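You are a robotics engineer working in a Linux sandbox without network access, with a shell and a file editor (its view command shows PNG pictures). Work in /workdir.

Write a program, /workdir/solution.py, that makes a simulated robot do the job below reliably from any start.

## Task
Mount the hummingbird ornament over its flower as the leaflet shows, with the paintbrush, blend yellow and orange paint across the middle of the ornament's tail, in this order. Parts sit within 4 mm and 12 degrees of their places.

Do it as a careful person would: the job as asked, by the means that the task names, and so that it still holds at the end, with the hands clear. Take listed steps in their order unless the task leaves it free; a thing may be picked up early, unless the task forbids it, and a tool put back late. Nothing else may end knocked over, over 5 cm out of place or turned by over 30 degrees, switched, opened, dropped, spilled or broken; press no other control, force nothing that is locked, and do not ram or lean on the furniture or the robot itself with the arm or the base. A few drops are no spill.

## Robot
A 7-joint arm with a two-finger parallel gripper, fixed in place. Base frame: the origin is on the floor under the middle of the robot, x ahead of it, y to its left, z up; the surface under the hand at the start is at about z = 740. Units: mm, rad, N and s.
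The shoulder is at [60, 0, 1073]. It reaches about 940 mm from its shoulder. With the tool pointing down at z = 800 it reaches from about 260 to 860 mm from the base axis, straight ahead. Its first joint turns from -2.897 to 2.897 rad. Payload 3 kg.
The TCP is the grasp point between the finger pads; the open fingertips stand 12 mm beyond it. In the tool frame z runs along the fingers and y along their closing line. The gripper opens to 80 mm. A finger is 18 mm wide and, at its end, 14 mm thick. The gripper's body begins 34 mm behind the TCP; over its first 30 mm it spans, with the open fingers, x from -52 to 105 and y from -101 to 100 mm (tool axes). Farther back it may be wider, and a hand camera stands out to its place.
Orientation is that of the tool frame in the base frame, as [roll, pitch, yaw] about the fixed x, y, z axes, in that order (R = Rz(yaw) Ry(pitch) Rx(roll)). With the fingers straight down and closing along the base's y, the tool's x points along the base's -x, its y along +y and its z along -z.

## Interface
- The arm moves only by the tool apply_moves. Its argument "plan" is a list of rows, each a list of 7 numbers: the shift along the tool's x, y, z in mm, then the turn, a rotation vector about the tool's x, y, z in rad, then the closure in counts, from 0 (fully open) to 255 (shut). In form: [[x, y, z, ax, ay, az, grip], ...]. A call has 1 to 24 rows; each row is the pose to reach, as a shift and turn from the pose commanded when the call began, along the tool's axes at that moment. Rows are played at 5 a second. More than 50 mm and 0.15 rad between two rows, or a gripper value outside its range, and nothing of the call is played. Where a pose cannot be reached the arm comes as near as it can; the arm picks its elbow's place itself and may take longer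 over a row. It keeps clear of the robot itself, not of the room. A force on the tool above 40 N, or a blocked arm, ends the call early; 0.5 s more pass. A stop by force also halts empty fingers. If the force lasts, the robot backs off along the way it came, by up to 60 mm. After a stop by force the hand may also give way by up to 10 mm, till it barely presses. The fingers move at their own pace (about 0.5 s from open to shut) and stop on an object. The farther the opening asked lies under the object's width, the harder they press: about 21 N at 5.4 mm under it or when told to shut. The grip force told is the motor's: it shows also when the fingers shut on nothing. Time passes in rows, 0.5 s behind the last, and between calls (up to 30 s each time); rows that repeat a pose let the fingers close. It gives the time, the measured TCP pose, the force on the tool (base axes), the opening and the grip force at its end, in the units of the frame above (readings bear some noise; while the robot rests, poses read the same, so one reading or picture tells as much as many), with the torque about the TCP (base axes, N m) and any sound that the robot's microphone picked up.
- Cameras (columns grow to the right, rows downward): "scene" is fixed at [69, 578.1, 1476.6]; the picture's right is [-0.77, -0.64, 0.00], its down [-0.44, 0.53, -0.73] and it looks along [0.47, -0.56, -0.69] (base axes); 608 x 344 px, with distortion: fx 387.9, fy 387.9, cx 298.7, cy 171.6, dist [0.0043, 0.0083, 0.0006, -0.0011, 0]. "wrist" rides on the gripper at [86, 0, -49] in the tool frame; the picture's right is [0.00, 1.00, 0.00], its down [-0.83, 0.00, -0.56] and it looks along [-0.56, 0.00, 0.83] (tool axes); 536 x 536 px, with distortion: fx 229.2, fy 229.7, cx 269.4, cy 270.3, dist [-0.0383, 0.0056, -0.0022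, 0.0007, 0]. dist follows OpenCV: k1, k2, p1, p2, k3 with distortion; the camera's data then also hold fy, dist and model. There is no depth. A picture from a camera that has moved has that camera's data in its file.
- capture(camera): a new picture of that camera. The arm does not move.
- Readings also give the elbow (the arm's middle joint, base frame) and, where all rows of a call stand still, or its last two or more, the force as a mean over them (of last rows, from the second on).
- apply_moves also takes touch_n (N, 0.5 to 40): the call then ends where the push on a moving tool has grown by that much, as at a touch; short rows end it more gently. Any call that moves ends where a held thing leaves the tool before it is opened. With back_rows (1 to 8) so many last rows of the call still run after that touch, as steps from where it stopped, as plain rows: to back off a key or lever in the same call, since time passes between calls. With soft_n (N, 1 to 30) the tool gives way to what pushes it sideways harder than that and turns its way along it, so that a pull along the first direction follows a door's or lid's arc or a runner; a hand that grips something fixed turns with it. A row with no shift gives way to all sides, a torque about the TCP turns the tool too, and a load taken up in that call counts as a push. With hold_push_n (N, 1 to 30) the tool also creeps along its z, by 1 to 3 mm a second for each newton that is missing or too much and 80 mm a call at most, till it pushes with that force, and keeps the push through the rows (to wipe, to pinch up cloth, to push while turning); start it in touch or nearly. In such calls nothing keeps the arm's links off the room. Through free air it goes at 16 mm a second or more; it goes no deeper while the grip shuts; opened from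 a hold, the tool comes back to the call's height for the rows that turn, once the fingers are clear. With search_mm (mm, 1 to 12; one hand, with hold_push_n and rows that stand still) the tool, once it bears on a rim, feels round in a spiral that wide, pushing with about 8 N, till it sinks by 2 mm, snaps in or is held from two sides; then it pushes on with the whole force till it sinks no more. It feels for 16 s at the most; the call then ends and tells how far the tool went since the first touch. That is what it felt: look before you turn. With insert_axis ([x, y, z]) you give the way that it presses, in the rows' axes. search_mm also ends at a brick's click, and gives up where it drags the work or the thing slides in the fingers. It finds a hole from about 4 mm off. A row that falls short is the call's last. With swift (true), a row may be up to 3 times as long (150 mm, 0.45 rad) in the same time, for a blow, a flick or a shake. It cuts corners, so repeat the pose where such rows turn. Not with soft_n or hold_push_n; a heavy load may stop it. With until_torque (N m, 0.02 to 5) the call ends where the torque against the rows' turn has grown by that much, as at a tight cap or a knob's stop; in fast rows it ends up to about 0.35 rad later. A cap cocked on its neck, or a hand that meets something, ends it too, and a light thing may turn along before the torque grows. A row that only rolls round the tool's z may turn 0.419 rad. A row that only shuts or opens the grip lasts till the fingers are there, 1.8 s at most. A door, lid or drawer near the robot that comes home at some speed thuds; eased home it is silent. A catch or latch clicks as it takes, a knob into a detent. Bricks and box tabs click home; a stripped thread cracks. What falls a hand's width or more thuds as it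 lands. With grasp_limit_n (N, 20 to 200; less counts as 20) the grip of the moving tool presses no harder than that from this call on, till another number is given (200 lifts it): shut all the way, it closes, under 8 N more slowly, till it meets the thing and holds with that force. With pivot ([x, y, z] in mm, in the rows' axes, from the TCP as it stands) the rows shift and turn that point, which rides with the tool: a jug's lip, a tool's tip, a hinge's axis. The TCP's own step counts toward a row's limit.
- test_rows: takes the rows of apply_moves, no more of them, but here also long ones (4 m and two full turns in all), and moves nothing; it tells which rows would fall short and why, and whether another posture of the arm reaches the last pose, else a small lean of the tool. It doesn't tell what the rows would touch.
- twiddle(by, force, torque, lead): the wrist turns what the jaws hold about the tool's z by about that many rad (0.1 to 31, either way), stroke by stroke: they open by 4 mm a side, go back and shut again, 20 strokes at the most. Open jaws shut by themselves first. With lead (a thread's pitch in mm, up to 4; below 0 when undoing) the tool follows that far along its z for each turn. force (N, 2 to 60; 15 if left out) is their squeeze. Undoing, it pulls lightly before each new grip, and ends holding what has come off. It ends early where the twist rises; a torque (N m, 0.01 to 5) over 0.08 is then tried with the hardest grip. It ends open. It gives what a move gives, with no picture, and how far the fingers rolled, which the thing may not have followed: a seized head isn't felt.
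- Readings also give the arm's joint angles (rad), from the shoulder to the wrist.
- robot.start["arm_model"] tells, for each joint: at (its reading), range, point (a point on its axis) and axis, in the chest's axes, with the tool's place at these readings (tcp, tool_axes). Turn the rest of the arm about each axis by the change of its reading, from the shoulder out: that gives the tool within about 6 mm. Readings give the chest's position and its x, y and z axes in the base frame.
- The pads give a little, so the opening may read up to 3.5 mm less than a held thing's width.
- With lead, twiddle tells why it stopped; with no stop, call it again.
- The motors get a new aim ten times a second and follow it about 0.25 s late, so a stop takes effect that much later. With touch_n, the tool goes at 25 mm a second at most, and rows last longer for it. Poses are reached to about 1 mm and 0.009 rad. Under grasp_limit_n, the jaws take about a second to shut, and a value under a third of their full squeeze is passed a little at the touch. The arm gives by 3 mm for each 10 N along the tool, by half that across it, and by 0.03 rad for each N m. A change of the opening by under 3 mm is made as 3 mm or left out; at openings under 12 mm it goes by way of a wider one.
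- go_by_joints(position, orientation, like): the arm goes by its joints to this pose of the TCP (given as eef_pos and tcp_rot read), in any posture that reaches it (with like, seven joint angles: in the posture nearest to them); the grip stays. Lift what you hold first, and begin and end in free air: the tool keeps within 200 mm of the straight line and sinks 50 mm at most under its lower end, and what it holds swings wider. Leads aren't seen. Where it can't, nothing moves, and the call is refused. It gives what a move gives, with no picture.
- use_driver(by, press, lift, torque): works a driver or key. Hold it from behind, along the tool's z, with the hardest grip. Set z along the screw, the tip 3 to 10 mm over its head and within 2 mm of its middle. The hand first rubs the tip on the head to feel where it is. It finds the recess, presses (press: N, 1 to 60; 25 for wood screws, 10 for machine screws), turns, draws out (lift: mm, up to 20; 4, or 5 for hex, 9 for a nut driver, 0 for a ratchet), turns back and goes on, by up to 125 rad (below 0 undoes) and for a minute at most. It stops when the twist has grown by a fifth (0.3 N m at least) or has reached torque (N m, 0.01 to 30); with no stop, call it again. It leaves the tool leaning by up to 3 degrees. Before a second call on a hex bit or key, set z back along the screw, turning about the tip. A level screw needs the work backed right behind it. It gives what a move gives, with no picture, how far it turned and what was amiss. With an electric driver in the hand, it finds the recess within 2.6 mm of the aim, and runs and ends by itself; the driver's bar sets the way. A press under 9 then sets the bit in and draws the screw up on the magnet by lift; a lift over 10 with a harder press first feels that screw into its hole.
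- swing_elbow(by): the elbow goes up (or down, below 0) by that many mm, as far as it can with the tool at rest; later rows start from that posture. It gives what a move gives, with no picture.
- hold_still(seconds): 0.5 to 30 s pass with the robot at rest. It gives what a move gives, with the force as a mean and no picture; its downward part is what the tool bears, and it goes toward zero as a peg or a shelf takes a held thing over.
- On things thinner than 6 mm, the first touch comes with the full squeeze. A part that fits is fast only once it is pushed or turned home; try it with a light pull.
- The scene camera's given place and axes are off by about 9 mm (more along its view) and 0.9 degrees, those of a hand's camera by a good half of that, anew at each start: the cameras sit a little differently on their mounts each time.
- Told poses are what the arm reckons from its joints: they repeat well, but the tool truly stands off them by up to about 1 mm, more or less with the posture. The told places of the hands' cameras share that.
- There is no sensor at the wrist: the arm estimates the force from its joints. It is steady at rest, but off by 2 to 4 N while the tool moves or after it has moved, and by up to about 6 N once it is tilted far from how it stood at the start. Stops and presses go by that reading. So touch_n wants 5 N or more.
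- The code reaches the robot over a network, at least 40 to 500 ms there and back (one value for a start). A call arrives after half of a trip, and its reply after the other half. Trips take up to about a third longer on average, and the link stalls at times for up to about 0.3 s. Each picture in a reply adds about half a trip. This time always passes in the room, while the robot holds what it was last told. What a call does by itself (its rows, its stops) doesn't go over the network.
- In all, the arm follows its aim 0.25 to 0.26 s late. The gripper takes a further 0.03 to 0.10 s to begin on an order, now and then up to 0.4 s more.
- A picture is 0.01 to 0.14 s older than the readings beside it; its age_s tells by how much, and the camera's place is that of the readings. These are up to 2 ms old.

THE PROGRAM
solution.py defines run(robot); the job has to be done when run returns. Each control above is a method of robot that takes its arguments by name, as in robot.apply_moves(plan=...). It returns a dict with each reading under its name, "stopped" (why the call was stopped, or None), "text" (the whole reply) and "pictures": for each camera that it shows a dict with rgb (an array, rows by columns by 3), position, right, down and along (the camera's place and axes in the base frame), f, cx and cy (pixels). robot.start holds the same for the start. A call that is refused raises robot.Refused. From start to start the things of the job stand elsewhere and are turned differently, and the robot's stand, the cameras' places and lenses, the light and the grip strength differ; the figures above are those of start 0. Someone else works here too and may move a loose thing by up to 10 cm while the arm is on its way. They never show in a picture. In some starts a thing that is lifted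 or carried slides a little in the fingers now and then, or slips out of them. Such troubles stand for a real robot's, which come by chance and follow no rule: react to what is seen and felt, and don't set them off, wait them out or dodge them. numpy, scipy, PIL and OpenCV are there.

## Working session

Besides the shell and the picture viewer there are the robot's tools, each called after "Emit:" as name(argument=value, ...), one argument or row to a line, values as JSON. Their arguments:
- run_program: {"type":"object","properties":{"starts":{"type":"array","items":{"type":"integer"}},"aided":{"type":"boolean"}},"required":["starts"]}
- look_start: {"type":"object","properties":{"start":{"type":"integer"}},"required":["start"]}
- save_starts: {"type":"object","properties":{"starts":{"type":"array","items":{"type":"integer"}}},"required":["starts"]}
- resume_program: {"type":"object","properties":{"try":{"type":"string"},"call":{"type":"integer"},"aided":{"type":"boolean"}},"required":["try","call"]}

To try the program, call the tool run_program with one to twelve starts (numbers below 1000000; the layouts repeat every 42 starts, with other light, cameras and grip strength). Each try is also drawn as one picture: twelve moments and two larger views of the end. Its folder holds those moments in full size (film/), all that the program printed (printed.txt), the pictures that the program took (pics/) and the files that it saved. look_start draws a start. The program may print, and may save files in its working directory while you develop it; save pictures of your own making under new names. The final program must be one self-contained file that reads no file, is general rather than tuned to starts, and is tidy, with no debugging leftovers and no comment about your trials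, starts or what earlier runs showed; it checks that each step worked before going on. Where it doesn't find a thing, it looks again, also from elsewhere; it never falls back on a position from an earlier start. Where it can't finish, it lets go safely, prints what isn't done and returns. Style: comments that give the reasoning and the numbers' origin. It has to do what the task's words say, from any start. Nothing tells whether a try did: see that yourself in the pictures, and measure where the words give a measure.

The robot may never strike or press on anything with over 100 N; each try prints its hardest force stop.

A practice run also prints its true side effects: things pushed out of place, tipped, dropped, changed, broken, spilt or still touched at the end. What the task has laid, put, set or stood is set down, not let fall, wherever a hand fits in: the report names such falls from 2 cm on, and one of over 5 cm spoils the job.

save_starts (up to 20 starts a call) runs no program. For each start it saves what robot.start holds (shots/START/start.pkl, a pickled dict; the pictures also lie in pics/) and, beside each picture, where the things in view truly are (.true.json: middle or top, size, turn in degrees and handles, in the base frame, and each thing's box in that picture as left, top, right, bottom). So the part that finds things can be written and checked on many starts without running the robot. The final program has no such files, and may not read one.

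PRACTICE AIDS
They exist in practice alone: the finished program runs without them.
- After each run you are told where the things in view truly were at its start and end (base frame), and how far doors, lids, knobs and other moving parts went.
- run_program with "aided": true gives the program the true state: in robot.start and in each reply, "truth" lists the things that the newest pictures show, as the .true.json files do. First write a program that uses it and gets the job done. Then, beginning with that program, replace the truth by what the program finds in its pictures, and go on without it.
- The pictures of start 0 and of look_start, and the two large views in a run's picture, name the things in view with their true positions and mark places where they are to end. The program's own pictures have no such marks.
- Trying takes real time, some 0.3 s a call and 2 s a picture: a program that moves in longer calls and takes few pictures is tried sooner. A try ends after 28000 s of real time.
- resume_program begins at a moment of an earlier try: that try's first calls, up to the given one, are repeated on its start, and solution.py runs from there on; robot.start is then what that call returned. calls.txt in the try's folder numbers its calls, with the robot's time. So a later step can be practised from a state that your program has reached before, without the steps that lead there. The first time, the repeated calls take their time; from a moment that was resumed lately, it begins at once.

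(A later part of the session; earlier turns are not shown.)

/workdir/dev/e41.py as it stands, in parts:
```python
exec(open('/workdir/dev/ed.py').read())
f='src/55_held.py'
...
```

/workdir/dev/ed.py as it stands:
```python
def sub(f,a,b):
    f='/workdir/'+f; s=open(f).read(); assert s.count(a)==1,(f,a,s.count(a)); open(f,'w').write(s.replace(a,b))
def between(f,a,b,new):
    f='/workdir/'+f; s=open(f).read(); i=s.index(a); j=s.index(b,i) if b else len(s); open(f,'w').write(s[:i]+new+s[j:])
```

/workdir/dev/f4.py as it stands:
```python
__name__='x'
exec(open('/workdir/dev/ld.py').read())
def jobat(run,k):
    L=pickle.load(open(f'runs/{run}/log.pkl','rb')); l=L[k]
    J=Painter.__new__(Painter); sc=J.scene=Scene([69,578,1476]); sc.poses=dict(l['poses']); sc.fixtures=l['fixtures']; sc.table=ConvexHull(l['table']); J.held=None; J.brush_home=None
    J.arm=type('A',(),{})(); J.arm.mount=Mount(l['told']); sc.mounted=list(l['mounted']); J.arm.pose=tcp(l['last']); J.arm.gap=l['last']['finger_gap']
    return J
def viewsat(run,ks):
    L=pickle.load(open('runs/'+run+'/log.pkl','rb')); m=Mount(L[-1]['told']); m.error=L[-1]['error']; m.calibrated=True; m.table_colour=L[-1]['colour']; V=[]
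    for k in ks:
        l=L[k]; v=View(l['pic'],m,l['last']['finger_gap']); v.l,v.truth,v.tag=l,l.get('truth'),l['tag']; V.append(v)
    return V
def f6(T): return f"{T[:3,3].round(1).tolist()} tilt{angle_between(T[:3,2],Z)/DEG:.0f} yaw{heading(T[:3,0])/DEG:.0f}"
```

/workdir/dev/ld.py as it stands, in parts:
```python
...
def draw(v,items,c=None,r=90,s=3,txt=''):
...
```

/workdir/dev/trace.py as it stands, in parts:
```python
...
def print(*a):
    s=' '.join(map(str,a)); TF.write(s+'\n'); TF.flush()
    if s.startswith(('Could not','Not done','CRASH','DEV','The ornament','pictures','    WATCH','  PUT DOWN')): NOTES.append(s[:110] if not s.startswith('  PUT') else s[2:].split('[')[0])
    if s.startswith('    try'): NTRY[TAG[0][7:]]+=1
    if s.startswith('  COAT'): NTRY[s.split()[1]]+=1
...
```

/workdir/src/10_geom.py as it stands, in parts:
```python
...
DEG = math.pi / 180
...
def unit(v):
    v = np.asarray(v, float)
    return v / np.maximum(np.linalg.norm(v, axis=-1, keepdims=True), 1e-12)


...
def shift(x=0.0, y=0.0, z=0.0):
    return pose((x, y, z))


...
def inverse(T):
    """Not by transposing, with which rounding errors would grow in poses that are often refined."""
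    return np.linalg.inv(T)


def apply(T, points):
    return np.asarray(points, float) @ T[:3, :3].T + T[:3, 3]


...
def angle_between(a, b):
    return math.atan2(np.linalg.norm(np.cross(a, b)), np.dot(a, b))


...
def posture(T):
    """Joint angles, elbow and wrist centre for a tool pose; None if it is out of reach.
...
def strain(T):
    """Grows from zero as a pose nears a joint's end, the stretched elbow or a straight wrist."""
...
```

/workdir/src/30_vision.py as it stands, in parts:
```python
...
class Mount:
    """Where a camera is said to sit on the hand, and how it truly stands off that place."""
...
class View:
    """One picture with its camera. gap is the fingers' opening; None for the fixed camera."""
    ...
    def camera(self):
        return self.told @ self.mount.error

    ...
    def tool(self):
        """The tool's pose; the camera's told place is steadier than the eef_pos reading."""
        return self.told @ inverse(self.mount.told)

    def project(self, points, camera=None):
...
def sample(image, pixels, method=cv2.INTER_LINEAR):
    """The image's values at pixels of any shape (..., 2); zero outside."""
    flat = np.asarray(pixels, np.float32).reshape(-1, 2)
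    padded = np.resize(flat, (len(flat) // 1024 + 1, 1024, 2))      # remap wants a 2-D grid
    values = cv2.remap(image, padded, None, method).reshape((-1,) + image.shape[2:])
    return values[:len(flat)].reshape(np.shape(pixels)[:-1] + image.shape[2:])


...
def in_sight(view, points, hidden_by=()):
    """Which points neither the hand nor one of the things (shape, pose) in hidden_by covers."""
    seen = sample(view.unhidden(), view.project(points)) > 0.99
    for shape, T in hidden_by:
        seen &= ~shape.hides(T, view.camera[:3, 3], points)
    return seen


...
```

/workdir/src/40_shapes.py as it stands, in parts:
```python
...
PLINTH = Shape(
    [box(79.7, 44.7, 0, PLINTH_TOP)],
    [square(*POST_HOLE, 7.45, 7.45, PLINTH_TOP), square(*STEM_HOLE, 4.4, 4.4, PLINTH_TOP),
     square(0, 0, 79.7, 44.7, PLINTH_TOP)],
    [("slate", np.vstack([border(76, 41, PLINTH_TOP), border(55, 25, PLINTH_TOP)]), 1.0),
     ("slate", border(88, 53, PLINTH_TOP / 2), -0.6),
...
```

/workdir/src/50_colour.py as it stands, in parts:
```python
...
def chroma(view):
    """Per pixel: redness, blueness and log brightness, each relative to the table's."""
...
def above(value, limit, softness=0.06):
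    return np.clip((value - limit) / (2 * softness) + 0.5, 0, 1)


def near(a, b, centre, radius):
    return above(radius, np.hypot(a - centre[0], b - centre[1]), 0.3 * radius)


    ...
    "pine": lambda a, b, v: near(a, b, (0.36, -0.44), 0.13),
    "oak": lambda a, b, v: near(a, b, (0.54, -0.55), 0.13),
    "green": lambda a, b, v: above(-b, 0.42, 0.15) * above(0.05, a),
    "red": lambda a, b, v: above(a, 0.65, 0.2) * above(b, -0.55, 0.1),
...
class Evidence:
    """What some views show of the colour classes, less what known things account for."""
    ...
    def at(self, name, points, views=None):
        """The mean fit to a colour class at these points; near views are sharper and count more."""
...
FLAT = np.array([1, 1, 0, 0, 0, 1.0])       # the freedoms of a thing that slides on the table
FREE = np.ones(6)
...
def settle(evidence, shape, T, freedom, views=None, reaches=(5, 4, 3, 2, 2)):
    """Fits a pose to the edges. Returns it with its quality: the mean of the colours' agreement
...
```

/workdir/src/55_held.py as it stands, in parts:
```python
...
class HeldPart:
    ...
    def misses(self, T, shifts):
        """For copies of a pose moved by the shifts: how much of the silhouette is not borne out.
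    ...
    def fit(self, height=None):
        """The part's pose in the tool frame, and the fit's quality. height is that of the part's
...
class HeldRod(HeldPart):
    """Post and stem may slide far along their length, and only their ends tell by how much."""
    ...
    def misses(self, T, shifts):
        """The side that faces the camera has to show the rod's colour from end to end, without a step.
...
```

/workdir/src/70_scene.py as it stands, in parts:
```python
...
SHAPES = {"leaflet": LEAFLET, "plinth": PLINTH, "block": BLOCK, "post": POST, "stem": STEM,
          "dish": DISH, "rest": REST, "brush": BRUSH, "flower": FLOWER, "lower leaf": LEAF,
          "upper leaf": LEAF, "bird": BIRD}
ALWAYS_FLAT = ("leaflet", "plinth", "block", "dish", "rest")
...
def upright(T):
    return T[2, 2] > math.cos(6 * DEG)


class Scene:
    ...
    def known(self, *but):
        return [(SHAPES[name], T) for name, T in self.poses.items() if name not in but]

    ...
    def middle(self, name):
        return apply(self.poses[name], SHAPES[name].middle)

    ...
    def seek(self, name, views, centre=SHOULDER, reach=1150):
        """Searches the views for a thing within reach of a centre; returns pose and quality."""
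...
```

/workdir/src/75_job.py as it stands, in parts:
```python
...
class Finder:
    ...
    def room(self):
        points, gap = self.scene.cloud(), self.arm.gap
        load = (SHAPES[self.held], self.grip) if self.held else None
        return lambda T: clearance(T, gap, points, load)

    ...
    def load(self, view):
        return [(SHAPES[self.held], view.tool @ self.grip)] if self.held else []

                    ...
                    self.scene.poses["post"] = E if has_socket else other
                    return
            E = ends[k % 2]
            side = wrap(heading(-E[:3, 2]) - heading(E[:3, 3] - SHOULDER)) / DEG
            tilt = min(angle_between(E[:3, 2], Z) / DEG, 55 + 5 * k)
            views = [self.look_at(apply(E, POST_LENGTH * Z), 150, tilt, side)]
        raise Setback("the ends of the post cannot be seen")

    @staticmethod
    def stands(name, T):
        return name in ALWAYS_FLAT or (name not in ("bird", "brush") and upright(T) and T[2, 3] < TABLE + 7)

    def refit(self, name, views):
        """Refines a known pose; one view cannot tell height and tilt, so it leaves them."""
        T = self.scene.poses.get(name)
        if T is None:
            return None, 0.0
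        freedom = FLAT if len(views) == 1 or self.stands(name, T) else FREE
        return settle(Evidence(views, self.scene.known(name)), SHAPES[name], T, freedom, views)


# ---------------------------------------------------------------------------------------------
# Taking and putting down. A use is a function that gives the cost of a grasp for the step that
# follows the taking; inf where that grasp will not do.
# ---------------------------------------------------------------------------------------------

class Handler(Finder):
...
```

```bash
cd /workdir; cat src/70_scene.py; grep -n "^POST\|^STEM\|^BLOCK" -A3 src/40_shapes.py | cut -c1-200
```

```text
# ---------------------------------------------------------------------------------------------
# Where things are
# ---------------------------------------------------------------------------------------------

# In the order in which they are looked for: what is found no longer misleads the later ones.
SHAPES = {"leaflet": LEAFLET, "plinth": PLINTH, "block": BLOCK, "post": POST, "stem": STEM,
          "dish": DISH, "rest": REST, "brush": BRUSH, "flower": FLOWER, "lower leaf": LEAF,
          "upper leaf": LEAF, "bird": BIRD}
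ALWAYS_FLAT = ("leaflet", "plinth", "block", "dish", "rest")
GOOD = 0.62         # quality: true poses reach 0.7 to 1, false ones stay under 0.55


def upright(T):
    return T[2, 2] > math.cos(6 * DEG)


class Scene:
    def __init__(self, fixed_camera):
        self.poses = {}
        self.mounted = []       # the parts that ride on the plinth
        self.table = None
        self.fixtures = balls((*fixed_camera, 70))

    def known(self, *but):
        return [(SHAPES[name], T) for name, T in self.poses.items() if name not in but]

    def cloud(self, *but):
        return np.vstack([self.fixtures] + [apply(T, shape.cloud) for shape, T in self.known(*but)])

    def middle(self, name):
        return apply(self.poses[name], SHAPES[name].middle)

    def note(self, name, T):
        if name == "brush":
            # It is round, so the roll about its length is chosen with its y level.
            T = rolled(T, np.cross(Z, T[:3, 0]))
        if name == "plinth" and self.mounted:
            # With its holes filled it looks the same both ways round; nobody turns it that far.
            if T[:3, 0] @ self.poses[name][:3, 0] < 0:
                T = T @ turn(math.pi * Z)
            for part in self.mounted:
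                self.poses[part] = T @ inverse(self.poses[name]) @ self.poses[part]
        self.poses[name] = T

    def on_table(self, points, margin=10):
        return (points[:, :2] @ self.table.equations[:, :2].T + self.table.equations[:, 2]).max(1) < -margin

    def ground(self, place):
        """The height of what a thing at this place would lie on."""
        tops = [T[2, 3] + SHAPES[name].corners[:, 2].max() for name, T in self.poses.items()
                if name in ("plinth", "block")
                and (np.abs(apply(inverse(T), place))[:2] < SHAPES[name].corners.max(0)[:2]).all()]
        return max(tops, default=TABLE)

    def seek(self, name, views, centre=SHOULDER, reach=1150):
        """Searches the views for a thing within reach of a centre; returns pose and quality."""
        shape, evidence = SHAPES[name], Evidence(views, self.known(name))
        height = TABLE + (60 if name == "leaflet" else min(shape.middle[2], 15) + 3)
        places = blobs(evidence, shape, centre, reach, height, self.on_table, 6 if name == "leaflet" else 4)
        # Height and tilt only show in several views of a calibrated camera.
        solid = len(views) > 1 and views[0].mount.calibrated
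        if name == "brush":
            # It lies on the table, or up to 9 mm higher and 7 degrees askew on dish or rest.
            found = search(evidence, shape, places, shift(z=TABLE + 9), FLAT + 0.3 * solid * (FREE - FLAT))
            if solid and found[1] < 0.75:       # once it has fallen, it may lean on anything
                return max(found, search(evidence, shape, places, shift(z=TABLE + 20)), key=lambda option: option[1])
            return found
        found = [search(evidence, shape, places, self.poses.get(name, shift(z=TABLE)), FLAT)]
        places = [place + (self.ground(place) - TABLE) * Z for place in places[:2]]
        if solid and name not in ALWAYS_FLAT:
            found += [search(evidence, shape, [place], shift(z=place[2] - height) @ rest, FLAT)
                      for place in places for rest in rests_of(shape)]
        T, quality = max(found, key=lambda option: option[1])
        # The bird rests on whichever tips meet the table, and a fallen part may lean on something.
        if (name == "bird" and len(views) > 1) or (solid and name not in ALWAYS_FLAT and quality < 0.82):
            other, other_quality = search(evidence, shape, places)
            if other_quality > quality + 0.04:
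                T, quality = other, other_quality
        # It may even have been caught by the parts on the plinth.
        if solid and name not in ALWAYS_FLAT and quality < 0.75 and self.mounted:
            places = [place for z in (45, 75, 105)
                      for place in blobs(evidence, shape, self.middle("plinth"), 100, TABLE + z, self.on_table, 1)]
            other, other_quality = search(evidence, shape, places)
            if other_quality > quality + 0.04:
                T, quality = other, other_quality
        return T, quality

    def chart(self, views):
        """Finds all things in the overview pictures, well enough to keep clear of them."""
        self.table = table_outline(Evidence(views))
        self.poses = {}
        for name in SHAPES:
            if name in self.poses:
                continue
            T, quality = self.seek(name, views)
            # Until the camera is calibrated, the edges of several views do not quite meet.
            if quality > GOOD - 0.15:
                self.note(name, T)
                if name == "block":
                    self.stock_block(Evidence(views))

    def stock_block(self, evidence):
        """The block is the same both ways round, but for the post and the stem in it."""
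        slots = {"post": POST_IN_BLOCK, "stem": STEM_IN_BLOCK}
        ways = [self.poses["block"] @ turn(angle * Z) for angle in (0, math.pi)]
        T = max(ways, key=lambda T: sum(evidence.agreement(SHAPES[n], T @ slots[n]) for n in slots))
        self.poses["block"] = T
        for name, slot in slots.items():
            if evidence.agreement(SHAPES[name], T @ slot) > 0.15:
                self.poses[name] = T @ slot

    def add_wall(self):
        """Takes the table's edge behind the leaflet for a wall."""
        back = self.poses["leaflet"][:3, 1]
        corners = cv2.boxPoints(cv2.minAreaRect(self.table.points[self.table.vertices].astype(np.float32)))
        k = np.argmax((corners + np.roll(corners, -1, 0)) @ back[:2])
        edge = np.linspace(corners[k], corners[(k + 1) % 4], 70)
        wall = [np.c_[edge, np.full(len(edge), z)] for z in np.arange(TABLE, 1300, 25)]
        self.fixtures = np.vstack([self.fixtures] + wall)

    def watch(self, view, hiding=()):
        """Follows things that someone has moved: those that this view shows to be gone."""
        evidence = Evidence([view])
        for name, T in list(self.poses.items()):
            shape = SHAPES[name]
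            points = apply(T, shape.patches[0][1])
            if name in self.mounted + ["leaflet"] or np.linalg.norm(points[0] - view.camera[:3, 3]) > 450:
                continue
            visible = in_sight(view, points, self.known(name) + list(hiding))
            if visible.mean() > 0.6 and evidence.at(shape.colour, points[visible]).mean() < 0.5:
                found, quality = self.seek(name, [view], self.middle(name), 130)
                # One view tells no height, so a small shift is better left to a closer look.
                if quality > GOOD + 0.1 and np.linalg.norm(apply(found, shape.middle) - self.middle(name)) > 18:
                    self.note(name, found)
94:POST_HOLE, STEM_HOLE = (-35.0, 5.0), (31.0, -8.0)
95-PLINTH = Shape(
96-    [box(79.7, 44.7, 0, PLINTH_TOP)],
97-    [square(*POST_HOLE, 7.45, 7.45, PLINTH_TOP), square(*STEM_HOLE, 4.4, 4.4, PLINTH_TOP),
--
105:BLOCK_TOP, POST_IN_BLOCK, STEM_IN_BLOCK = 18.0, shift(25, 0, 4), shift(75, 0, 4)
106:BLOCK = Shape(
107-    [box(100, 30, 0, BLOCK_TOP)], [square(0, 0, 100, 30, BLOCK_TOP)],
108-    [("pine", np.vstack([border(96, 26, BLOCK_TOP), border(60, 14, BLOCK_TOP)]), 1.0),
109-     ("pine", border(108, 38, 9), -0.6)], spacing=8)
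110:POST = Shape(
111-    [box(6.85, 6.85, 0, POST_LENGTH)],
112-    [square(0, 0, 2.8, 2.8, POST_LENGTH), square(0, 0, 6.75, 6.75, POST_LENGTH)],
113-    [("oak", grid([-5, 5], [-5, 5], np.linspace(3, 88, 10)), 1.0),
--
115:STEM = Shape(
116-    [box(3.85, 3.85, 0, STEM_LENGTH)], [square(0, 0, 3.8, 3.8, STEM_LENGTH)],
117-    [("green", grid([-2.5, 2.5], [-2.5, 2.5], np.linspace(2, 66, 10)), 1.0)], spacing=4)
118-
```

```bash
cd /workdir; sed -n 110,114p src/40_shapes.py; cat > dev/h5.py <<'E'
exec(open('/workdir/dev/f4.py').read())
run=sys.argv[1]; ks=eval(sys.argv[2]); name=sys.argv[3]
J=jobat(run,ks[0]); V=viewsat(run,ks); sh=SHAPES[name]
for n in range(1,len(V)+1):
    vs=V[:n]; T,q=J.refit(name,vs); E=Evidence(vs,J.scene.known(name))
    print(n,f6(T),round(q,2),'agree',[round(float(E.at(c,apply(T,p),vs).mean()),2) for c,p,w in sh.patches])
    v=vs[-1]; px=v.project(apply(T,sh.patches[0][1])); print('   chroma',[np.percentile(sample(c.copy(),px),[20,50,80]).round(2).tolist() for c in chroma(v)])
    T,q=J.scene.seek(name,vs,J.scene.middle(name),200); print('  seek',T is not None and f6(T),round(q,2))
E
python3 dev/h5.py 031_start95 52,53,54 post;  python3 dev/h5.py 031_start95 12,13 post
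```

```text
POST = Shape(
    [box(6.85, 6.85, 0, POST_LENGTH)],
    [square(0, 0, 2.8, 2.8, POST_LENGTH), square(0, 0, 6.75, 6.75, POST_LENGTH)],
    [("oak", grid([-5, 5], [-5, 5], np.linspace(3, 88, 10)), 1.0),
     ("warm", grid([-5, 5], [-5, 5], [30, 60, POST_LENGTH]), 0.3)], spacing=4)
1 [323.0, 373.3, 741.7] tilt0 yaw1 0.6 agree [0.25, 0.83]
   chroma [[0.38, 0.47, 0.49], [-0.43, -0.36, -0.24], [-0.63, -0.51, -0.32]]
  seek [322.1, 380.5, 741.7] tilt0 yaw-172 0.45
2 [323.0, 373.5, 741.7] tilt0 yaw0 0.52 agree [0.39, 0.78]
   chroma [[0.39, 0.5, 0.53], [-0.51, -0.44, -0.26], [-0.54, -0.45, -0.3]]
  seek [320.7, 375.9, 738.8] tilt2 yaw1 0.67
3 [322.9, 373.3, 741.7] tilt0 yaw1 0.41 agree [0.26, 0.62]
   chroma [[0.3, 0.36, 0.43], [-0.31, -0.22, -0.18], [-0.98, -0.85, -0.35]]
  seek [322.7, 374.5, 741.7] tilt0 yaw-179 0.48
1 [205.3, 691.3, 744.0] tilt0 yaw0 0.83 agree [0.75, 0.98]
   chroma [[0.47, 0.49, 0.51], [-0.5, -0.46, -0.45], [-0.63, -0.49, -0.33]]
  seek [205.3, 691.3, 744.0] tilt0 yaw180 0.84
2 [205.6, 692.2, 744.0] tilt0 yaw1 0.78 agree [0.84, 0.88]
   chroma [[0.51, 0.53, 0.55], [-0.58, -0.51, -0.49], [-0.49, -0.43, -0.39]]
  seek [205.6, 692.2, 744.0] tilt0 yaw-179 0.79
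```

```bash
cd /workdir; cat > dev/h6.py <<'E'
exec(open('/workdir/dev/f4.py').read())
run=sys.argv[1]; L=pickle.load(open('runs/'+run+'/log.pkl','rb')); m=Mount(L[-1]['told']); m.error=L[-1]['error']; m.calibrated=True; m.table_colour=L[-1]['colour']
out=[]
for k,l in enumerate(L[:-1]):
    if k<12 or l['tag'] in('survey','plinth'): continue
    v=View(l['pic'],m,l['last']['finger_gap']); P=L[k+1]['poses']
    for name in ('post','block','plinth','dish','rest'):
        if name not in P or name==l['held']: continue
        T=P[name]; sh=SHAPES[name]; pts=apply(T,sh.patches[0][1])
        if name=='post': pts=pts[pts[:,2]>764] if T[2,2]>0.9 and T[2,3]>743 else pts
        if not len(pts) or np.linalg.norm(pts[0]-v.camera[:3,3])>300: continue
        hid=[(SHAPES[a],A) for a,A in P.items() if a!=name]+([(SHAPES[l['held']],v.tool@l['grip'])] if l['held'] else [])
        pts=pts[in_sight(v,pts,hid)]
        if len(pts)<15: continue
        px=v.project(pts); out.append((name,run,k,np.stack([sample(c.copy(),px) for c in chroma(v)],1)))
pickle.dump(out,open(f'dev/col_{run}.pkl','wb'))
E
ls -d runs/031* runs/028* | sed 's#runs/##' | xargs -P2 -n1 python3 dev/h6.py 2>&1 | tail -3
python3 - <<'E'
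import pickle,glob,numpy as np,cv2
D=[x for f in glob.glob('/workdir/dev/col_*.pkl') for x in pickle.load(open(f,'rb'))]
im=np.full((520,1200,3),255,np.uint8); C={'post':(0,0,220),'block':(0,170,0),'plinth':(120,120,120),'dish':(220,120,0),'rest':(200,0,200)}
for n,r,k,c in D:
    a,b,v=np.median(c,0)
    cv2.circle(im,(int(60+a*700),int(30-b*600)),2,C[n],-1); cv2.circle(im,(int(660+a*700),int(170-v*200)),2,C[n],-1)
cv2.circle(im,(int(60+.54*700),int(30+.55*600)),int(.13*650),(0,0,0),1); cv2.circle(im,(int(60+.36*700),int(30+.44*600)),int(.13*650),(0,0,0),1)
for t in np.arange(0,0.8,0.1):
    cv2.putText(im,f'{t:.1f}',(int(50+t*700),515),0,0.4,(0,0,0)); cv2.putText(im,f'{t:.1f}',(int(650+t*700),515),0,0.4,(0,0,0)); cv2.putText(im,f'{-t:.1f}',(5,int(35+t*600)),0,0.4,(0,0,0))
for t in np.arange(-1.5,0.8,0.5): cv2.putText(im,f'{t:.1f}',(615,int(175-t*200)),0,0.4,(0,0,0))
cv2.imwrite('/workdir/dev/a.png',im)
E
```

```text
(no output)
```

View /workdir/dev/a.png

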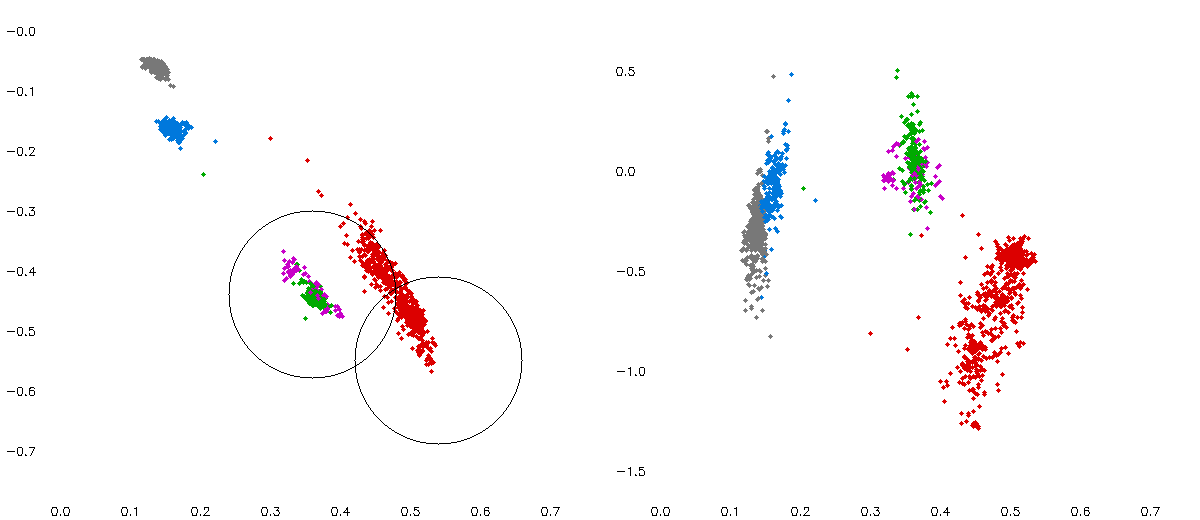

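```bash
cd /workdir; python3 - <<'E'
exec(open('/workdir/dev/ed.py').read())
sub('src/50_colour.py','''    "oak": lambda a, b, v: near(a, b, (0.54, -0.55), 0.13),
''','''    # The post's sides mirror the table, the more so the less they are lit.
    "oak": lambda a, b, v: above(0.075, np.abs(a + 0.62 * b - 0.205), 0.03) * above(a, 0.33) * above(0.66, a),
''')
between('src/75_job.py','    @staticmethod\n    def stands','\n\n# -----','''    def refit(self, name, views):
        """Refines a known pose; one view cannot tell height and tilt, so it leaves them. So do
        several if the thing stands upright, unless they show that it is otherwise."""
        T = self.scene.poses.get(name)
        if T is None:
            return None, 0.0
        evidence = Evidence(views, self.scene.known(name))
        slid = settle(evidence, SHAPES[name], T, FLAT, views)
        if len(views) == 1 or name in ALWAYS_FLAT:
            return slid
        free = settle(evidence, SHAPES[name], T, FREE, views)
        stands = name not in ("bird", "brush") and upright(T) and slid[1] > free[1] - 0.04
        return slid if stands else free
''')
E
python3 dev/h5.py 031_start95 52,53,54 post | grep -v chroma;  python3 dev/h5.py 031_start95 12,13 post | grep -v chroma
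cat > dev/h7.py <<'E'
exec(open('/workdir/dev/f4.py').read())
run=sys.argv[1]; L=pickle.load(open('runs/'+run+'/log.pkl','rb')); m=Mount(L[-1]['told']); m.error=L[-1]['error']; m.calibrated=True; m.table_colour=L[-1]['colour']
seen=collections.Counter()
for k,l in enumerate(L[:-1]):
    if not l['tag'].startswith('insert') or not l['held']: continue
    key=(l['held'],); seen[key]+=1
    if seen[key] not in((3,5,6,11) if run.endswith('t95') and run[:3]=='031' else (3,)): continue
    v=View(l['pic'],m,l['last']['finger_gap']); P=l['poses']; n=L[k+1]; hid=[(SHAPES[a],A) for a,A in P.items() if a!='plinth']+[(SHAPES[l['held']],v.tool@n['grip'])]
    B=P['plinth']; t={x['name']:x for x in l['truth']}
    s=f"{run[-4:]} {k:3d} {l['held'][:6]:6s} el{math.degrees(math.asin(unit(v.camera[:3,3]-B[:3,3]-20*Z)[2])):3.0f}"
    for sz,st in ((0.5,0.003),(1.5,0.003),(1.5,0.008)):
        S=4*np.eye(6)[:2]
        fits=[fit([v],PLINTH,B,(2,2,sz,st,st,0.03),B,hid,(4,3,2,2),x) for x in [np.zeros(6),*S,*-S,1.5*np.eye(6)[2],-1.5*np.eye(6)[2]]]
        T,q=max([(fits[0][0],fits[0][1]+0.04)]+fits[1:],key=lambda o:o[1]); c=inverse(B)@T
        s+=f" | q{q:.2f} {c[0,3]:5.1f}{c[1,3]:5.1f}{c[2,3]:5.1f} t{angle_between(T[:3,2],Z)/DEG:.1f}"
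    print(s)
E
for r in 031_start95 031_start49 031_start69 031_start164 031_start51 031_start120; do python3 dev/h7.py $r; done
```

```text
1 [323.0, 373.3, 741.7] tilt0 yaw1 0.84 agree [0.86, 0.83]
  seek [322.7, 374.5, 741.7] tilt0 yaw-179 0.86
2 [323.4, 374.6, 739.0] tilt0 yaw1 0.86 agree [0.92, 0.87]
  seek [322.9, 374.5, 740.0] tilt0 yaw0 0.83
3 [323.5, 374.6, 739.3] tilt0 yaw1 0.8 agree [0.83, 0.74]
  seek [322.9, 374.4, 740.0] tilt0 yaw-90 0.8
1 [205.3, 691.3, 744.0] tilt0 yaw0 0.91 agree [0.96, 0.98]
  seek [205.3, 691.3, 744.0] tilt0 yaw179 0.92
2 [205.6, 692.2, 744.0] tilt0 yaw1 0.83 agree [0.95, 0.88]
  seek [205.6, 692.2, 744.0] tilt0 yaw1 0.83
rt95  32 post   el 22 | q0.83  -0.1 -0.0  0.7 t0.3 | q0.84  -0.1  0.0  0.7 t0.3 | q0.84   0.1  0.2  0.8 t0.4
rt95  34 post   el 23 | q0.86  -0.9 -2.6 -0.1 t0.2 | q0.86  -0.9 -2.6 -0.1 t0.2 | q0.86  -0.9 -2.6 -0.1 t0.3
rt95  35 post   el 23 | q0.91  -0.2 -0.2 -0.0 t0.3 | q0.91  -0.2 -0.2 -0.0 t0.3 | q0.90  -0.3 -0.2 -0.0 t0.3
rt95  40 post   el 19 | q0.90   0.3 -0.0  0.2 t0.2 | q0.91   0.3 -0.0  0.2 t0.2 | q0.91   0.2 -0.0  0.2 t0.3
rt49  29 post   el 52 | q0.89   0.3  0.1  0.7 t0.1 | q0.89   0.3  0.1  0.7 t0.0 | q0.89   0.3  0.1  0.7 t0.1
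rt49  37 stem   el 69 | q0.95   0.0  0.1 -0.0 t0.0 | q0.94   0.0  0.1 -0.0 t0.0 | q0.95   0.2 -0.2  0.7 t0.6
rt49  45 lower  el 78 | q0.98   0.1  0.1 -0.5 t0.0 | q0.98   0.0  0.1 -0.7 t0.1 | q0.99   0.1  0.2 -1.0 t0.5
rt49  53 upper  el 73 | q1.01   0.3  0.4  0.0 t0.1 | q1.01   0.3  0.4  0.0 t0.1 | q1.00   0.3  0.5 -0.0 t0.4
rt49  61 flower el 65 | q0.98  -0.1  0.1  0.2 t0.3 | q0.98  -0.1  0.1  0.2 t0.3 | q0.98  -0.1  0.0  0.6 t0.9
rt49  74 bird   el 62 | q1.00   0.4 -0.3  0.6 t0.1 | q0.99   0.4 -0.4  0.8 t0.1 | q1.00   0.4 -0.2  0.6 t0.4
rt69  20 post   el 46 | q0.98   0.0 -0.2  0.4 t0.1 | q0.98   0.0 -0.2  0.4 t0.1 | q0.98  -0.0 -0.2  0.4 t0.2
rt69  28 stem   el 68 | q1.03   0.0 -0.0  0.0 t0.2 | q1.03   0.0 -0.0  0.0 t0.2 | q1.03   0.0 -0.0  0.0 t0.2
rt69  38 lower  el 72 | q1.02   0.0  0.3  0.3 t0.1 | q1.02   0.0  0.3  0.3 t0.1 | q1.02   0.0  0.3  0.3 t0.2
rt69  46 upper  el 73 | q1.01   0.1  0.2  0.4 t0.2 | q1.01   0.1  0.2  0.4 t0.2 | q1.01   0.1  0.2  0.4 t0.4
rt69  54 flower el 55 | q1.02  -0.0 -0.3 -0.5 t0.2 | q1.02  -0.0 -0.3 -0.5 t0.2 | q1.01  -0.1 -0.4 -0.6 t0.4
rt69  70 bird   el 45 | q0.92   0.1 -0.1  0.2 t0.3 | q0.92   0.1 -0.1  0.2 t0.3 | q0.92  -0.0 -0.1  0.2 t0.4
t164  18 post   el 74 | q1.04   0.3  0.4  0.0 t0.2 | q1.04   0.3  0.4  0.0 t0.2 | q1.04   0.3  0.4  0.0 t0.3
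t164  26 stem   el 56 | q1.04  -0.1 -0.1  0.0 t0.2 | q1.04  -0.1 -0.1  0.0 t0.2 | q1.04  -0.1 -0.1  0.0 t0.3
t164  37 lower  el 74 | q1.03  -0.0  0.0 -0.5 t0.1 | q1.03  -0.0  0.0 -0.6 t0.1 | q1.03   0.0  0.1 -0.7 t0.3
t164  45 upper  el 48 | q0.95   0.1  0.2 -0.2 t0.0 | q0.95   0.1  0.2 -0.2 t0.0 | q0.95   0.0  0.2 -0.2 t0.2
t164  53 flower el 56 | q1.02  -0.0 -0.3 -0.4 t0.0 | q1.02  -0.1 -0.3 -0.5 t0.0 | q1.02  -0.1 -0.3 -0.5 t0.1
t164  65 bird   el 65 | q1.03   0.1  0.3  0.3 t0.1 | q1.03   0.1  0.3  0.3 t0.1 | q1.04   0.1  0.3  0.3 t0.3
rt51  19 post   el 49 | q0.90  -0.2  0.2 -0.8 t0.4 | q0.90  -0.2  0.3 -0.8 t0.5 | q0.94  -0.2  0.4 -0.9 t0.7
rt51  27 stem   el 68 | q1.04  -0.2  0.1  0.3 t0.1 | q1.04  -0.2  0.1  0.3 t0.1 | q1.04  -0.2  0.1  0.3 t0.1
rt51  35 lower  el 75 | q1.01   0.2 -0.4 -0.1 t0.2 | q1.01   0.2 -0.4 -0.1 t0.2 | q1.02   0.3 -0.5 -0.3 t0.8
rt51  43 upper  el 73 | q0.99  -0.0  0.1  0.7 t0.0 | q1.00  -0.0  0.1  0.8 t0.1 | q1.00   0.0  0.1  0.8 t0.3
rt51  52 flower el 68 | q1.03  -0.0 -0.1 -0.3 t0.1 | q1.02  -0.1 -0.1 -0.3 t0.1 | q1.03  -0.1 -0.1 -0.3 t0.3
rt51  63 bird   el 51 | q1.00  -0.3  0.3 -0.4 t0.1 | q1.00  -0.3  0.3 -0.5 t0.1 | q1.00  -0.3  0.4 -0.5 t0.2
t120  17 post   el 60 | q0.93  -0.0  0.1  0.0 t0.2 | q0.93  -0.0  0.1  0.0 t0.2 | q0.96  -0.0  0.0 -0.0 t0.4
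t120  25 stem   el 78 | q1.00   0.4 -0.1 -0.1 t0.1 | q1.00   0.4 -0.1 -0.1 t0.1 | q1.00   0.4 -0.1 -0.1 t0.2
t120  38 lower  el 81 | q1.02   0.1  0.1 -0.2 t0.1 | q1.02   0.1  0.1 -0.2 t0.1 | q1.02   0.1  0.1 -0.2 t0.2
t120  46 upper  el 81 | q1.03  -0.0 -0.1 -0.2 t0.0 | q1.03  -0.0 -0.1 -0.2 t0.0 | q1.03  -0.0 -0.1 -0.2 t0.2
t120  55 flower el 76 | q0.95   0.1  0.3 -0.4 t0.1 | q0.95   0.1  0.3 -0.4 t0.1 | q0.95   0.1  0.3 -0.4 t0.2
t120  64 bird   el 65 | q0.95   0.2  0.4  0.0 t0.2 | q0.95   0.2  0.4 -0.0 t0.2 | q0.95   0.2  0.5 -0.0 t0.5
```

```bash
cd /workdir; cat > dev/h8.py <<'E'
exec(open('/workdir/dev/f4.py').read())
run=sys.argv[1]; ks=eval(sys.argv[2]); V=viewsat(run,ks); ims=[]
for k,v in zip(ks,V):
    l=v.l; sh=SHAPES[l['held']]
    H=HeldRod(v,sh,l['grip'],[(SHAPES[a],T) for a,T in l['poses'].items()]); g,q=H.fit(); T0=v.tool@l['grip']
    print(k,'prior',H.misses(T0,(0,0,0)),'fit',H.misses(v.tool@g,(0,0,0)),q, 'foot',T0[:3,3],(v.tool@g)[:3,3],'cam',v.camera[:3,3])
    c=(268,int(sys.argv[3])); v.rgb=(255*(v.rgb/255.)**0.6).astype(np.uint8)
    ims+=[draw(v,it,c=c,r=130,s=3.2,txt='')[:,310:-310] for it in ([],[(sh,T0)],[(sh,v.tool@g),(PLINTH,l['poses']['plinth'])])]
cv2.imwrite('dev/a.png',np.hstack(ims))
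E
python3 dev/h8.py 031_start95 30,37 295
```

```text
30 prior [-16.34] fit [-26.17] 0.9659090909090908 foot [373.2  608.35 803.46] [375.23 608.41 804.78] cam [466.75 575.16 845.01]
37 prior [-26.61] fit [-26.75] 0.9971590909090908 foot [379.31 644.69 764.14] [379.51 644.64 764.13] cam [474.03 611.34 797.84]
```

View /workdir/dev/a.png

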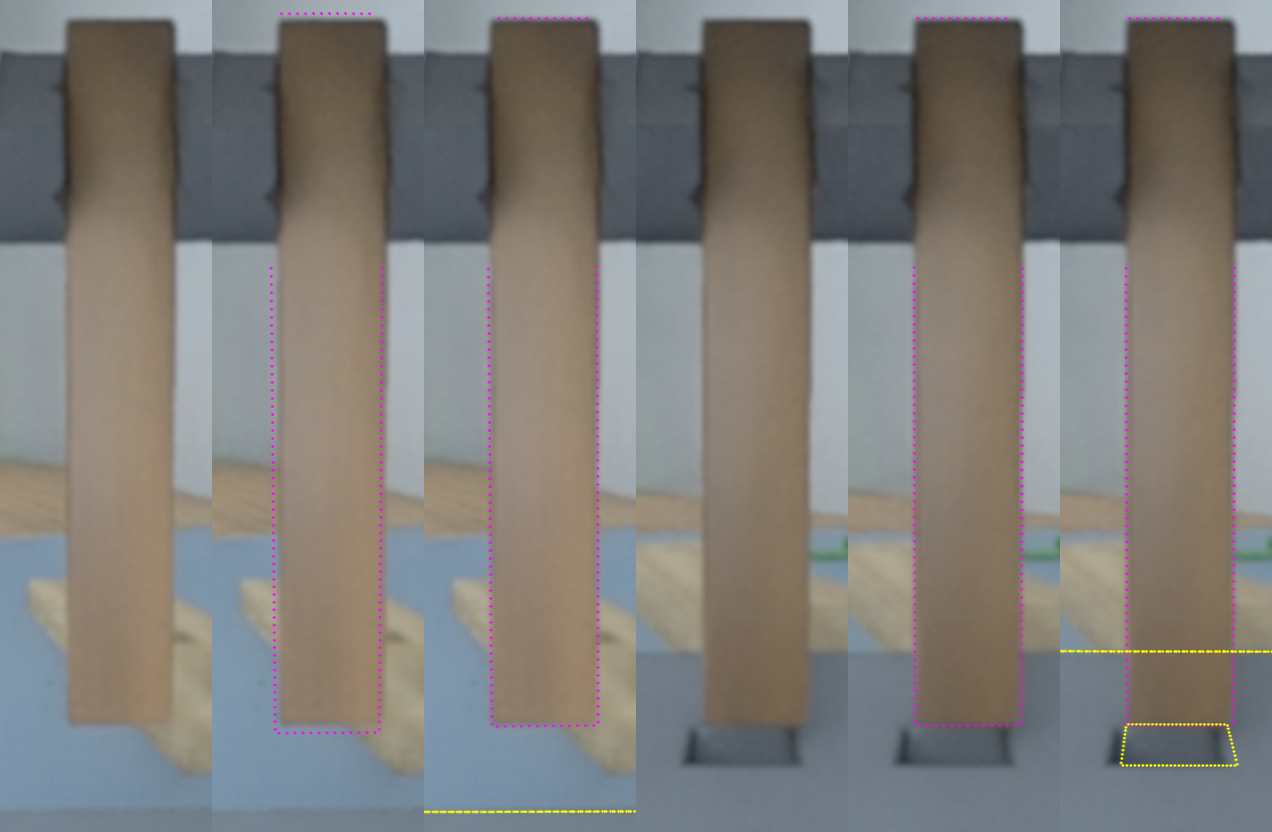

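```bash
cd /workdir; f=runs/031_start49/trace.txt; head -5 $f | cut -c1-150; sed -n '/found bird/,$p' $f | grep -v "sight post" | cut -c1-170 | awk '{ if ($1=="grip" && ++g>6 && g<22) next; print }' | head -90
```

```text
  overview p 0
Could not find the things: the hand camera could not be calibrated.
  overview p 9
bearings 23 cam [3.88, -2.62, -0.46] [0.2, -0.6, -0.1] missing []
found post p24 [739.0, 325.0, 789.0] tilt 0 truth d[1.1, -0.0, 0.0] yaw-76.0 tilt0 z[744.0, 834.0]
found bird p64 [713.0, 456.0, 774.0] tilt 1 truth d[1.3, -0.5, 1.3] yaw29.0 tilt0 z[740.0, 807.0]
  take bird #168 at [4.8, -30.6, 55.0] z [0.0, 0.75, -0.66] y [0.0, 0.66, 0.75]
    #174 1 {'grasp_limit_n': 25.0} -> z801.4 gap3.5 F[-0.6, 0.0, 7.1] 
  PUT DOWN bird #175 [447.25, 310.67, 742.65] [-37.3, 36.4, -12.8]
    grip p67 q0.84 [-2.7, 1.6] -2.6 truth d[1.5, -0.9, 2.1] yaw-27.0 tilt53 z[710.0, 855.0] 
    #178 17 {'touch_n': 5.5} -> z798.4 gap3.0 F[0.9, -1.5, 0.6] stopped in row 16: the force on the tool changed by as much as was ask
found bird p69 [475.0, 325.0, 758.0] tilt 50 truth d[2.2, 0.3, 0.4] yaw-26.0 tilt51 z[685.0, 830.0]
  take bird #184 at [4.0, -23.0, 48.5] z [0.87, 0.38, -0.33] y [-0.0, -0.66, -0.75]
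    #190 1 {'grasp_limit_n': 25.0} -> z785.6 gap3.2 F[0.1, -1.1, -1.7] 
  insert bird #191 [(0.8, 0)]
    grip p72 q0.95 [0.1, -0.0] -0.9 truth d[1.6, 0.3, 1.3] yaw83.0 tilt2 z[876.0, 947.0] 
    grip p73 q0.95 [0.0, 0.0] -0.0 truth d[0.9, -0.0, 0.9] yaw83.0 tilt1 z[849.0, 917.0] 
    grip p74 q0.95 [0.1, -0.3] 0.2 truth d[1.4, -0.4, 1.0] yaw83.0 tilt1 z[844.0, 912.0] 
    try #201 [0.0, 0.0] rim 0.3
    grip p75 q0.93 [0.4, -0.2] -0.2 truth d[1.8, -0.5, 1.1] yaw83.0 tilt2 z[835.0, 905.0] 
    grip p76 q0.95 [-0.1, -0.1] 0.2 truth d[2.0, -0.4, 1.6] yaw83.0 tilt1 z[844.0, 914.0] 
    try #208 [0.0, 0.0] rim 1.3
    try #211 [-0.8, 0.1] rim 1.5
    try #214 [0.8, -0.1] rim 1.1
    try #217 [-0.1, -0.8] rim 1.1
    try #220 [0.1, 0.8] rim 1.6
    try #227 [-0.9, -0.7] rim 1.3
    try #230 [-0.7, 0.9] rim 1.5
    try #233 [0.7, -0.9] rim 1.2
    try #236 [0.9, 0.7] rim 1.1
    try #239 [-1.6, 0.3] rim 1.2
    try #242 [1.6, -0.2] rim 1.5
    try #245 [-1.7, -0.6] rim 1.6
    try #248 [-1.5, 1.0] rim 1.7
    grip p92 q0.96 [0.0, 0.3] -0.3 truth d[1.3, -0.4, 2.0] yaw83.0 tilt1 z[835.0, 904.0] 
  PUT DOWN bird #250 [447.25, 310.67, 742.65] [-37.3, 36.4, -12.8]
    grip p93 q0.89 [-0.9, 0.4] 0.4 truth d[1.4, 0.9, 0.8] yaw-25.0 tilt52 z[713.0, 859.0] 
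    #255 18 {'touch_n': 5.5} -> z785.9 gap3.2 F[0.1, 0.5, 0.9] stopped in row 17: the force on the tool changed by as much as was ask
Could not mount the bird: the bird does not find its seat.
found bird p95 [476.0, 325.0, 758.0] tilt 50 truth d[1.4, -0.2, 0.1] yaw-26.0 tilt51 z[685.0, 830.0]
  take bird #263 at [4.0, -23.0, 48.5] z [0.34, 0.71, -0.62] y [0.0, 0.66, 0.75]
    #269 1 {'grasp_limit_n': 25.0} -> z786.3 gap3.2 F[0.4, -0.1, 1.1] 
  insert bird #270 [(0.7, 0)]
    grip p98 q0.86 [-0.7, 1.1] 0.7 truth d[1.7, 3.1, 0.8] yaw83.0 tilt2 z[874.0, 945.0] 
    PLINTH True [1.32, -0.81, 0.0] [0.0, 0.0, 0.1]
    grip p99 q0.85 [-0.6, 0.8] -0.2 truth d[1.3, 3.7, -0.2] yaw83.0 tilt1 z[849.0, 917.0] 
    grip p100 q0.85 [-0.1, -0.1] 0.3 truth d[1.7, 3.2, -0.2] yaw84.0 tilt0 z[845.0, 912.0] 
    try #277 [0.0, 0.0] IN
    home at 0.1 F2.5
    straightened [-1.3, 0.3, 0.1]
    sight bird p101 0.83 [0.95, -0.44, 0.7] [0.4, 1.5, 0.6] truth d[1.9, 1.1, 0.7] yaw83.0 tilt2 z[814.0, 884.0]
      off 2.0 1.7
PAINT yellow # 282
    sight bird p102 0.87 [1.05, -0.41, 0.6] [0.3, 1.7, 0.8] truth d[2.0, 1.2, 0.6] yaw83.0 tilt2 z[814.0, 884.0]
      off 2.1 1.9
    sight flower p103 0.81 [0.19, -0.1, 0.02] [0.0, 0.8, 0.7] truth d[0.8, 1.9, -0.1] yaw172.0 tilt0 z[800.0, 830.0]
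      off 0.0 1.1
    sight upper leaf p104 0.82 [-0.49, 0.09, 0.15] [-2.4, 2.6, -0.9] truth d[0.2, 1.9, 0.2] yaw-8.0 tilt5 z[769.0, 787.0]
      off 0.8 3.6
Could not paint the tail yellow: no place to look from.
PAINT yellow # 287
    sight bird p105 0.73 [0.72, -0.61, 0.88] [0.0, 1.4, 0.8] truth d[1.7, 0.9, 0.9] yaw83.0 tilt2 z[814.0, 884.0]
      off 1.7 1.6
    sight flower p106 0.87 [0.16, -0.06, 0.07] [0.6, -0.1, -0.1] truth d[0.7, 1.5, -0.1] yaw172.0 tilt0 z[800.0, 830.0]
      off 0.1 0.6
    sight upper leaf p107 0.77 [-0.0, 0.14, -0.43] [-1.7, 2.3, 0.5] truth d[0.6, 2.2, -0.3] yaw-8.0 tilt5 z[769.0, 787.0]
      off 1.3 2.9
Could not paint the tail yellow: no place to look from.
PAINT yellow # 291
    sight bird p108 0.74 [0.9, -0.84, 1.04] [-0.1, 1.4, 1.2] truth d[1.8, 0.9, 1.1] yaw83.0 tilt2 z[814.0, 884.0]
      off 2.0 1.9
    sight flower p109 0.88 [0.19, -0.07, 0.15] [1.2, -0.5, 0.9] truth d[0.9, 1.5, -0.0] yaw172.0 tilt0 z[800.0, 830.0]
      off 0.1 1.6
    sight upper leaf p110 0.84 [0.01, 0.23, 0.02] [-2.2, 2.9, -0.4] truth d[0.6, 2.1, -0.1] yaw-8.0 tilt5 z[769.0, 787.0]
      off 1.0 3.7
Could not paint the tail yellow: no place to look from.
PAINT yellow # 295
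    sight bird p111 0.74 [0.99, -0.76, 0.93] [-0.1, 1.5, 1.1] truth d[1.8, 1.0, 0.9] yaw83.0 tilt2 z[814.0, 884.0]
      off 2.0 1.9
    sight flower p112 0.89 [0.17, -0.15, 0.11] [1.0, -0.3, 0.2] truth d[0.8, 1.6, -0.1] yaw172.0 tilt0 z[800.0, 830.0]
      off 0.1 1.1
    sight upper leaf p113 0.85 [-0.2, 0.3, 0.73] [-2.1, 3.2, -1.7] truth d[0.4, 1.7, 0.5] yaw-8.0 tilt5 z[769.0, 787.0]
      off 0.4 4.2
Could not paint the tail yellow: no place to look from.
PAINT yellow # 299
    sight bird p114 0.74 [0.78, -0.54, 0.84] [0.1, 1.6, 0.8] truth d[1.8, 0.9, 0.8] yaw83.0 tilt2 z[814.0, 884.0]
      off 1.8 1.8
    sight flower p115 0.82 [0.16, -0.14, 0.08] [0.9, -0.3, 0.4] truth d[0.8, 1.5, -0.1] yaw172.0 tilt0 z[800.0, 830.0]
      off 0.1 1.0
    sight upper leaf p116 0.80 [-0.13, 0.25, 0.36] [-2.2, 3.1, -1.1] truth d[0.5, 1.9, 0.2] yaw-8.0 tilt5 z[769.0, 787.0]
      off 0.7 4.0
Could not paint the tail yellow: no place to look from.
PAINT yellow # 303
    sight bird p117 0.73 [0.75, -0.5, 0.85] [0.1, 1.6, 0.8] truth d[1.8, 0.9, 0.8] yaw83.0 tilt2 z[814.0, 884.0]
      off 1.8 1.8
```

```bash
cd /workdir; grep "sight post" runs/031_start49/trace.txt | tail -9 | cut -c1-100; cat > dev/h9.py <<'E'
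exec(open('/workdir/dev/f4.py').read())
J=jobat('031_start49',104); T=J.arm.pose; room=J.room(); print(f6(T),T[:3,2],room(T),strain(T),posture(T) and posture(T)[0].round(2))
L=pickle.load(open('runs/031_start49/log.pkl','rb')); print(L[104]['last']['joint angles'] if 'joint angles' in L[104]['last'] else L[104]['last'].keys())
for z in (10,20,40,60,100,150,200): print(z,round(room(shift(z=z)@T),1),round(room(T@shift(z=-z)),1))
E
python3 dev/h9.py
```

```text
    sight post p73 1.01 [-0.2, -0.04, 0.0] [-0.2, -0.1, -0.6] 
    sight post p74 0.99 [-0.27, 0.01, -0.0] [-0.4, -0.2, -0.6] 
    sight post p76 0.96 [-0.26, -0.06, 0.0] [-0.2, -0.1, -0.6] 
    sight post p77 0.95 [-0.27, -0.01, 0.0] [-0.4, -0.0, -0.6] 
    sight post p83 1.01 [-0.35, -0.06, 0.0] [-0.2, -0.1, -0.1] 
    sight post p84 0.97 [-0.3, -0.05, 0.0] [-0.2, 0.0, -0.1] 
    sight post p98 0.97 [-0.11, -0.38, 0.0] [0.1, -0.1, -0.3] 
    sight post p99 0.98 [-0.12, -0.11, 0.0] [0.1, 0.2, -0.2] 
    sight post p100 0.99 [-0.08, -0.25, 0.0] [-0.1, 0.3, 0.1] 
[701.5, 28.5, 892.4] tilt127 yaw-113 [-0.66  0.45 -0.6 ] 7.198862480771219 11.249064657334022 [-0.11  1.29  0.    0.51  0.46  2.16 -1.3 ]
[-0.187, 1.283, 0.25, 0.541, 0.257, 2.124, -1.25]
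10 10.2 -inf
20 -inf -inf
40 -inf -inf
60 -inf -inf
100 -inf -inf
150 -inf -inf
200 -inf -inf
```

```bash
cd /workdir; python3 dev/v3.py 031_start49 76,78r,78,100 110 2.9 2 300
```

```text
(no output)
```

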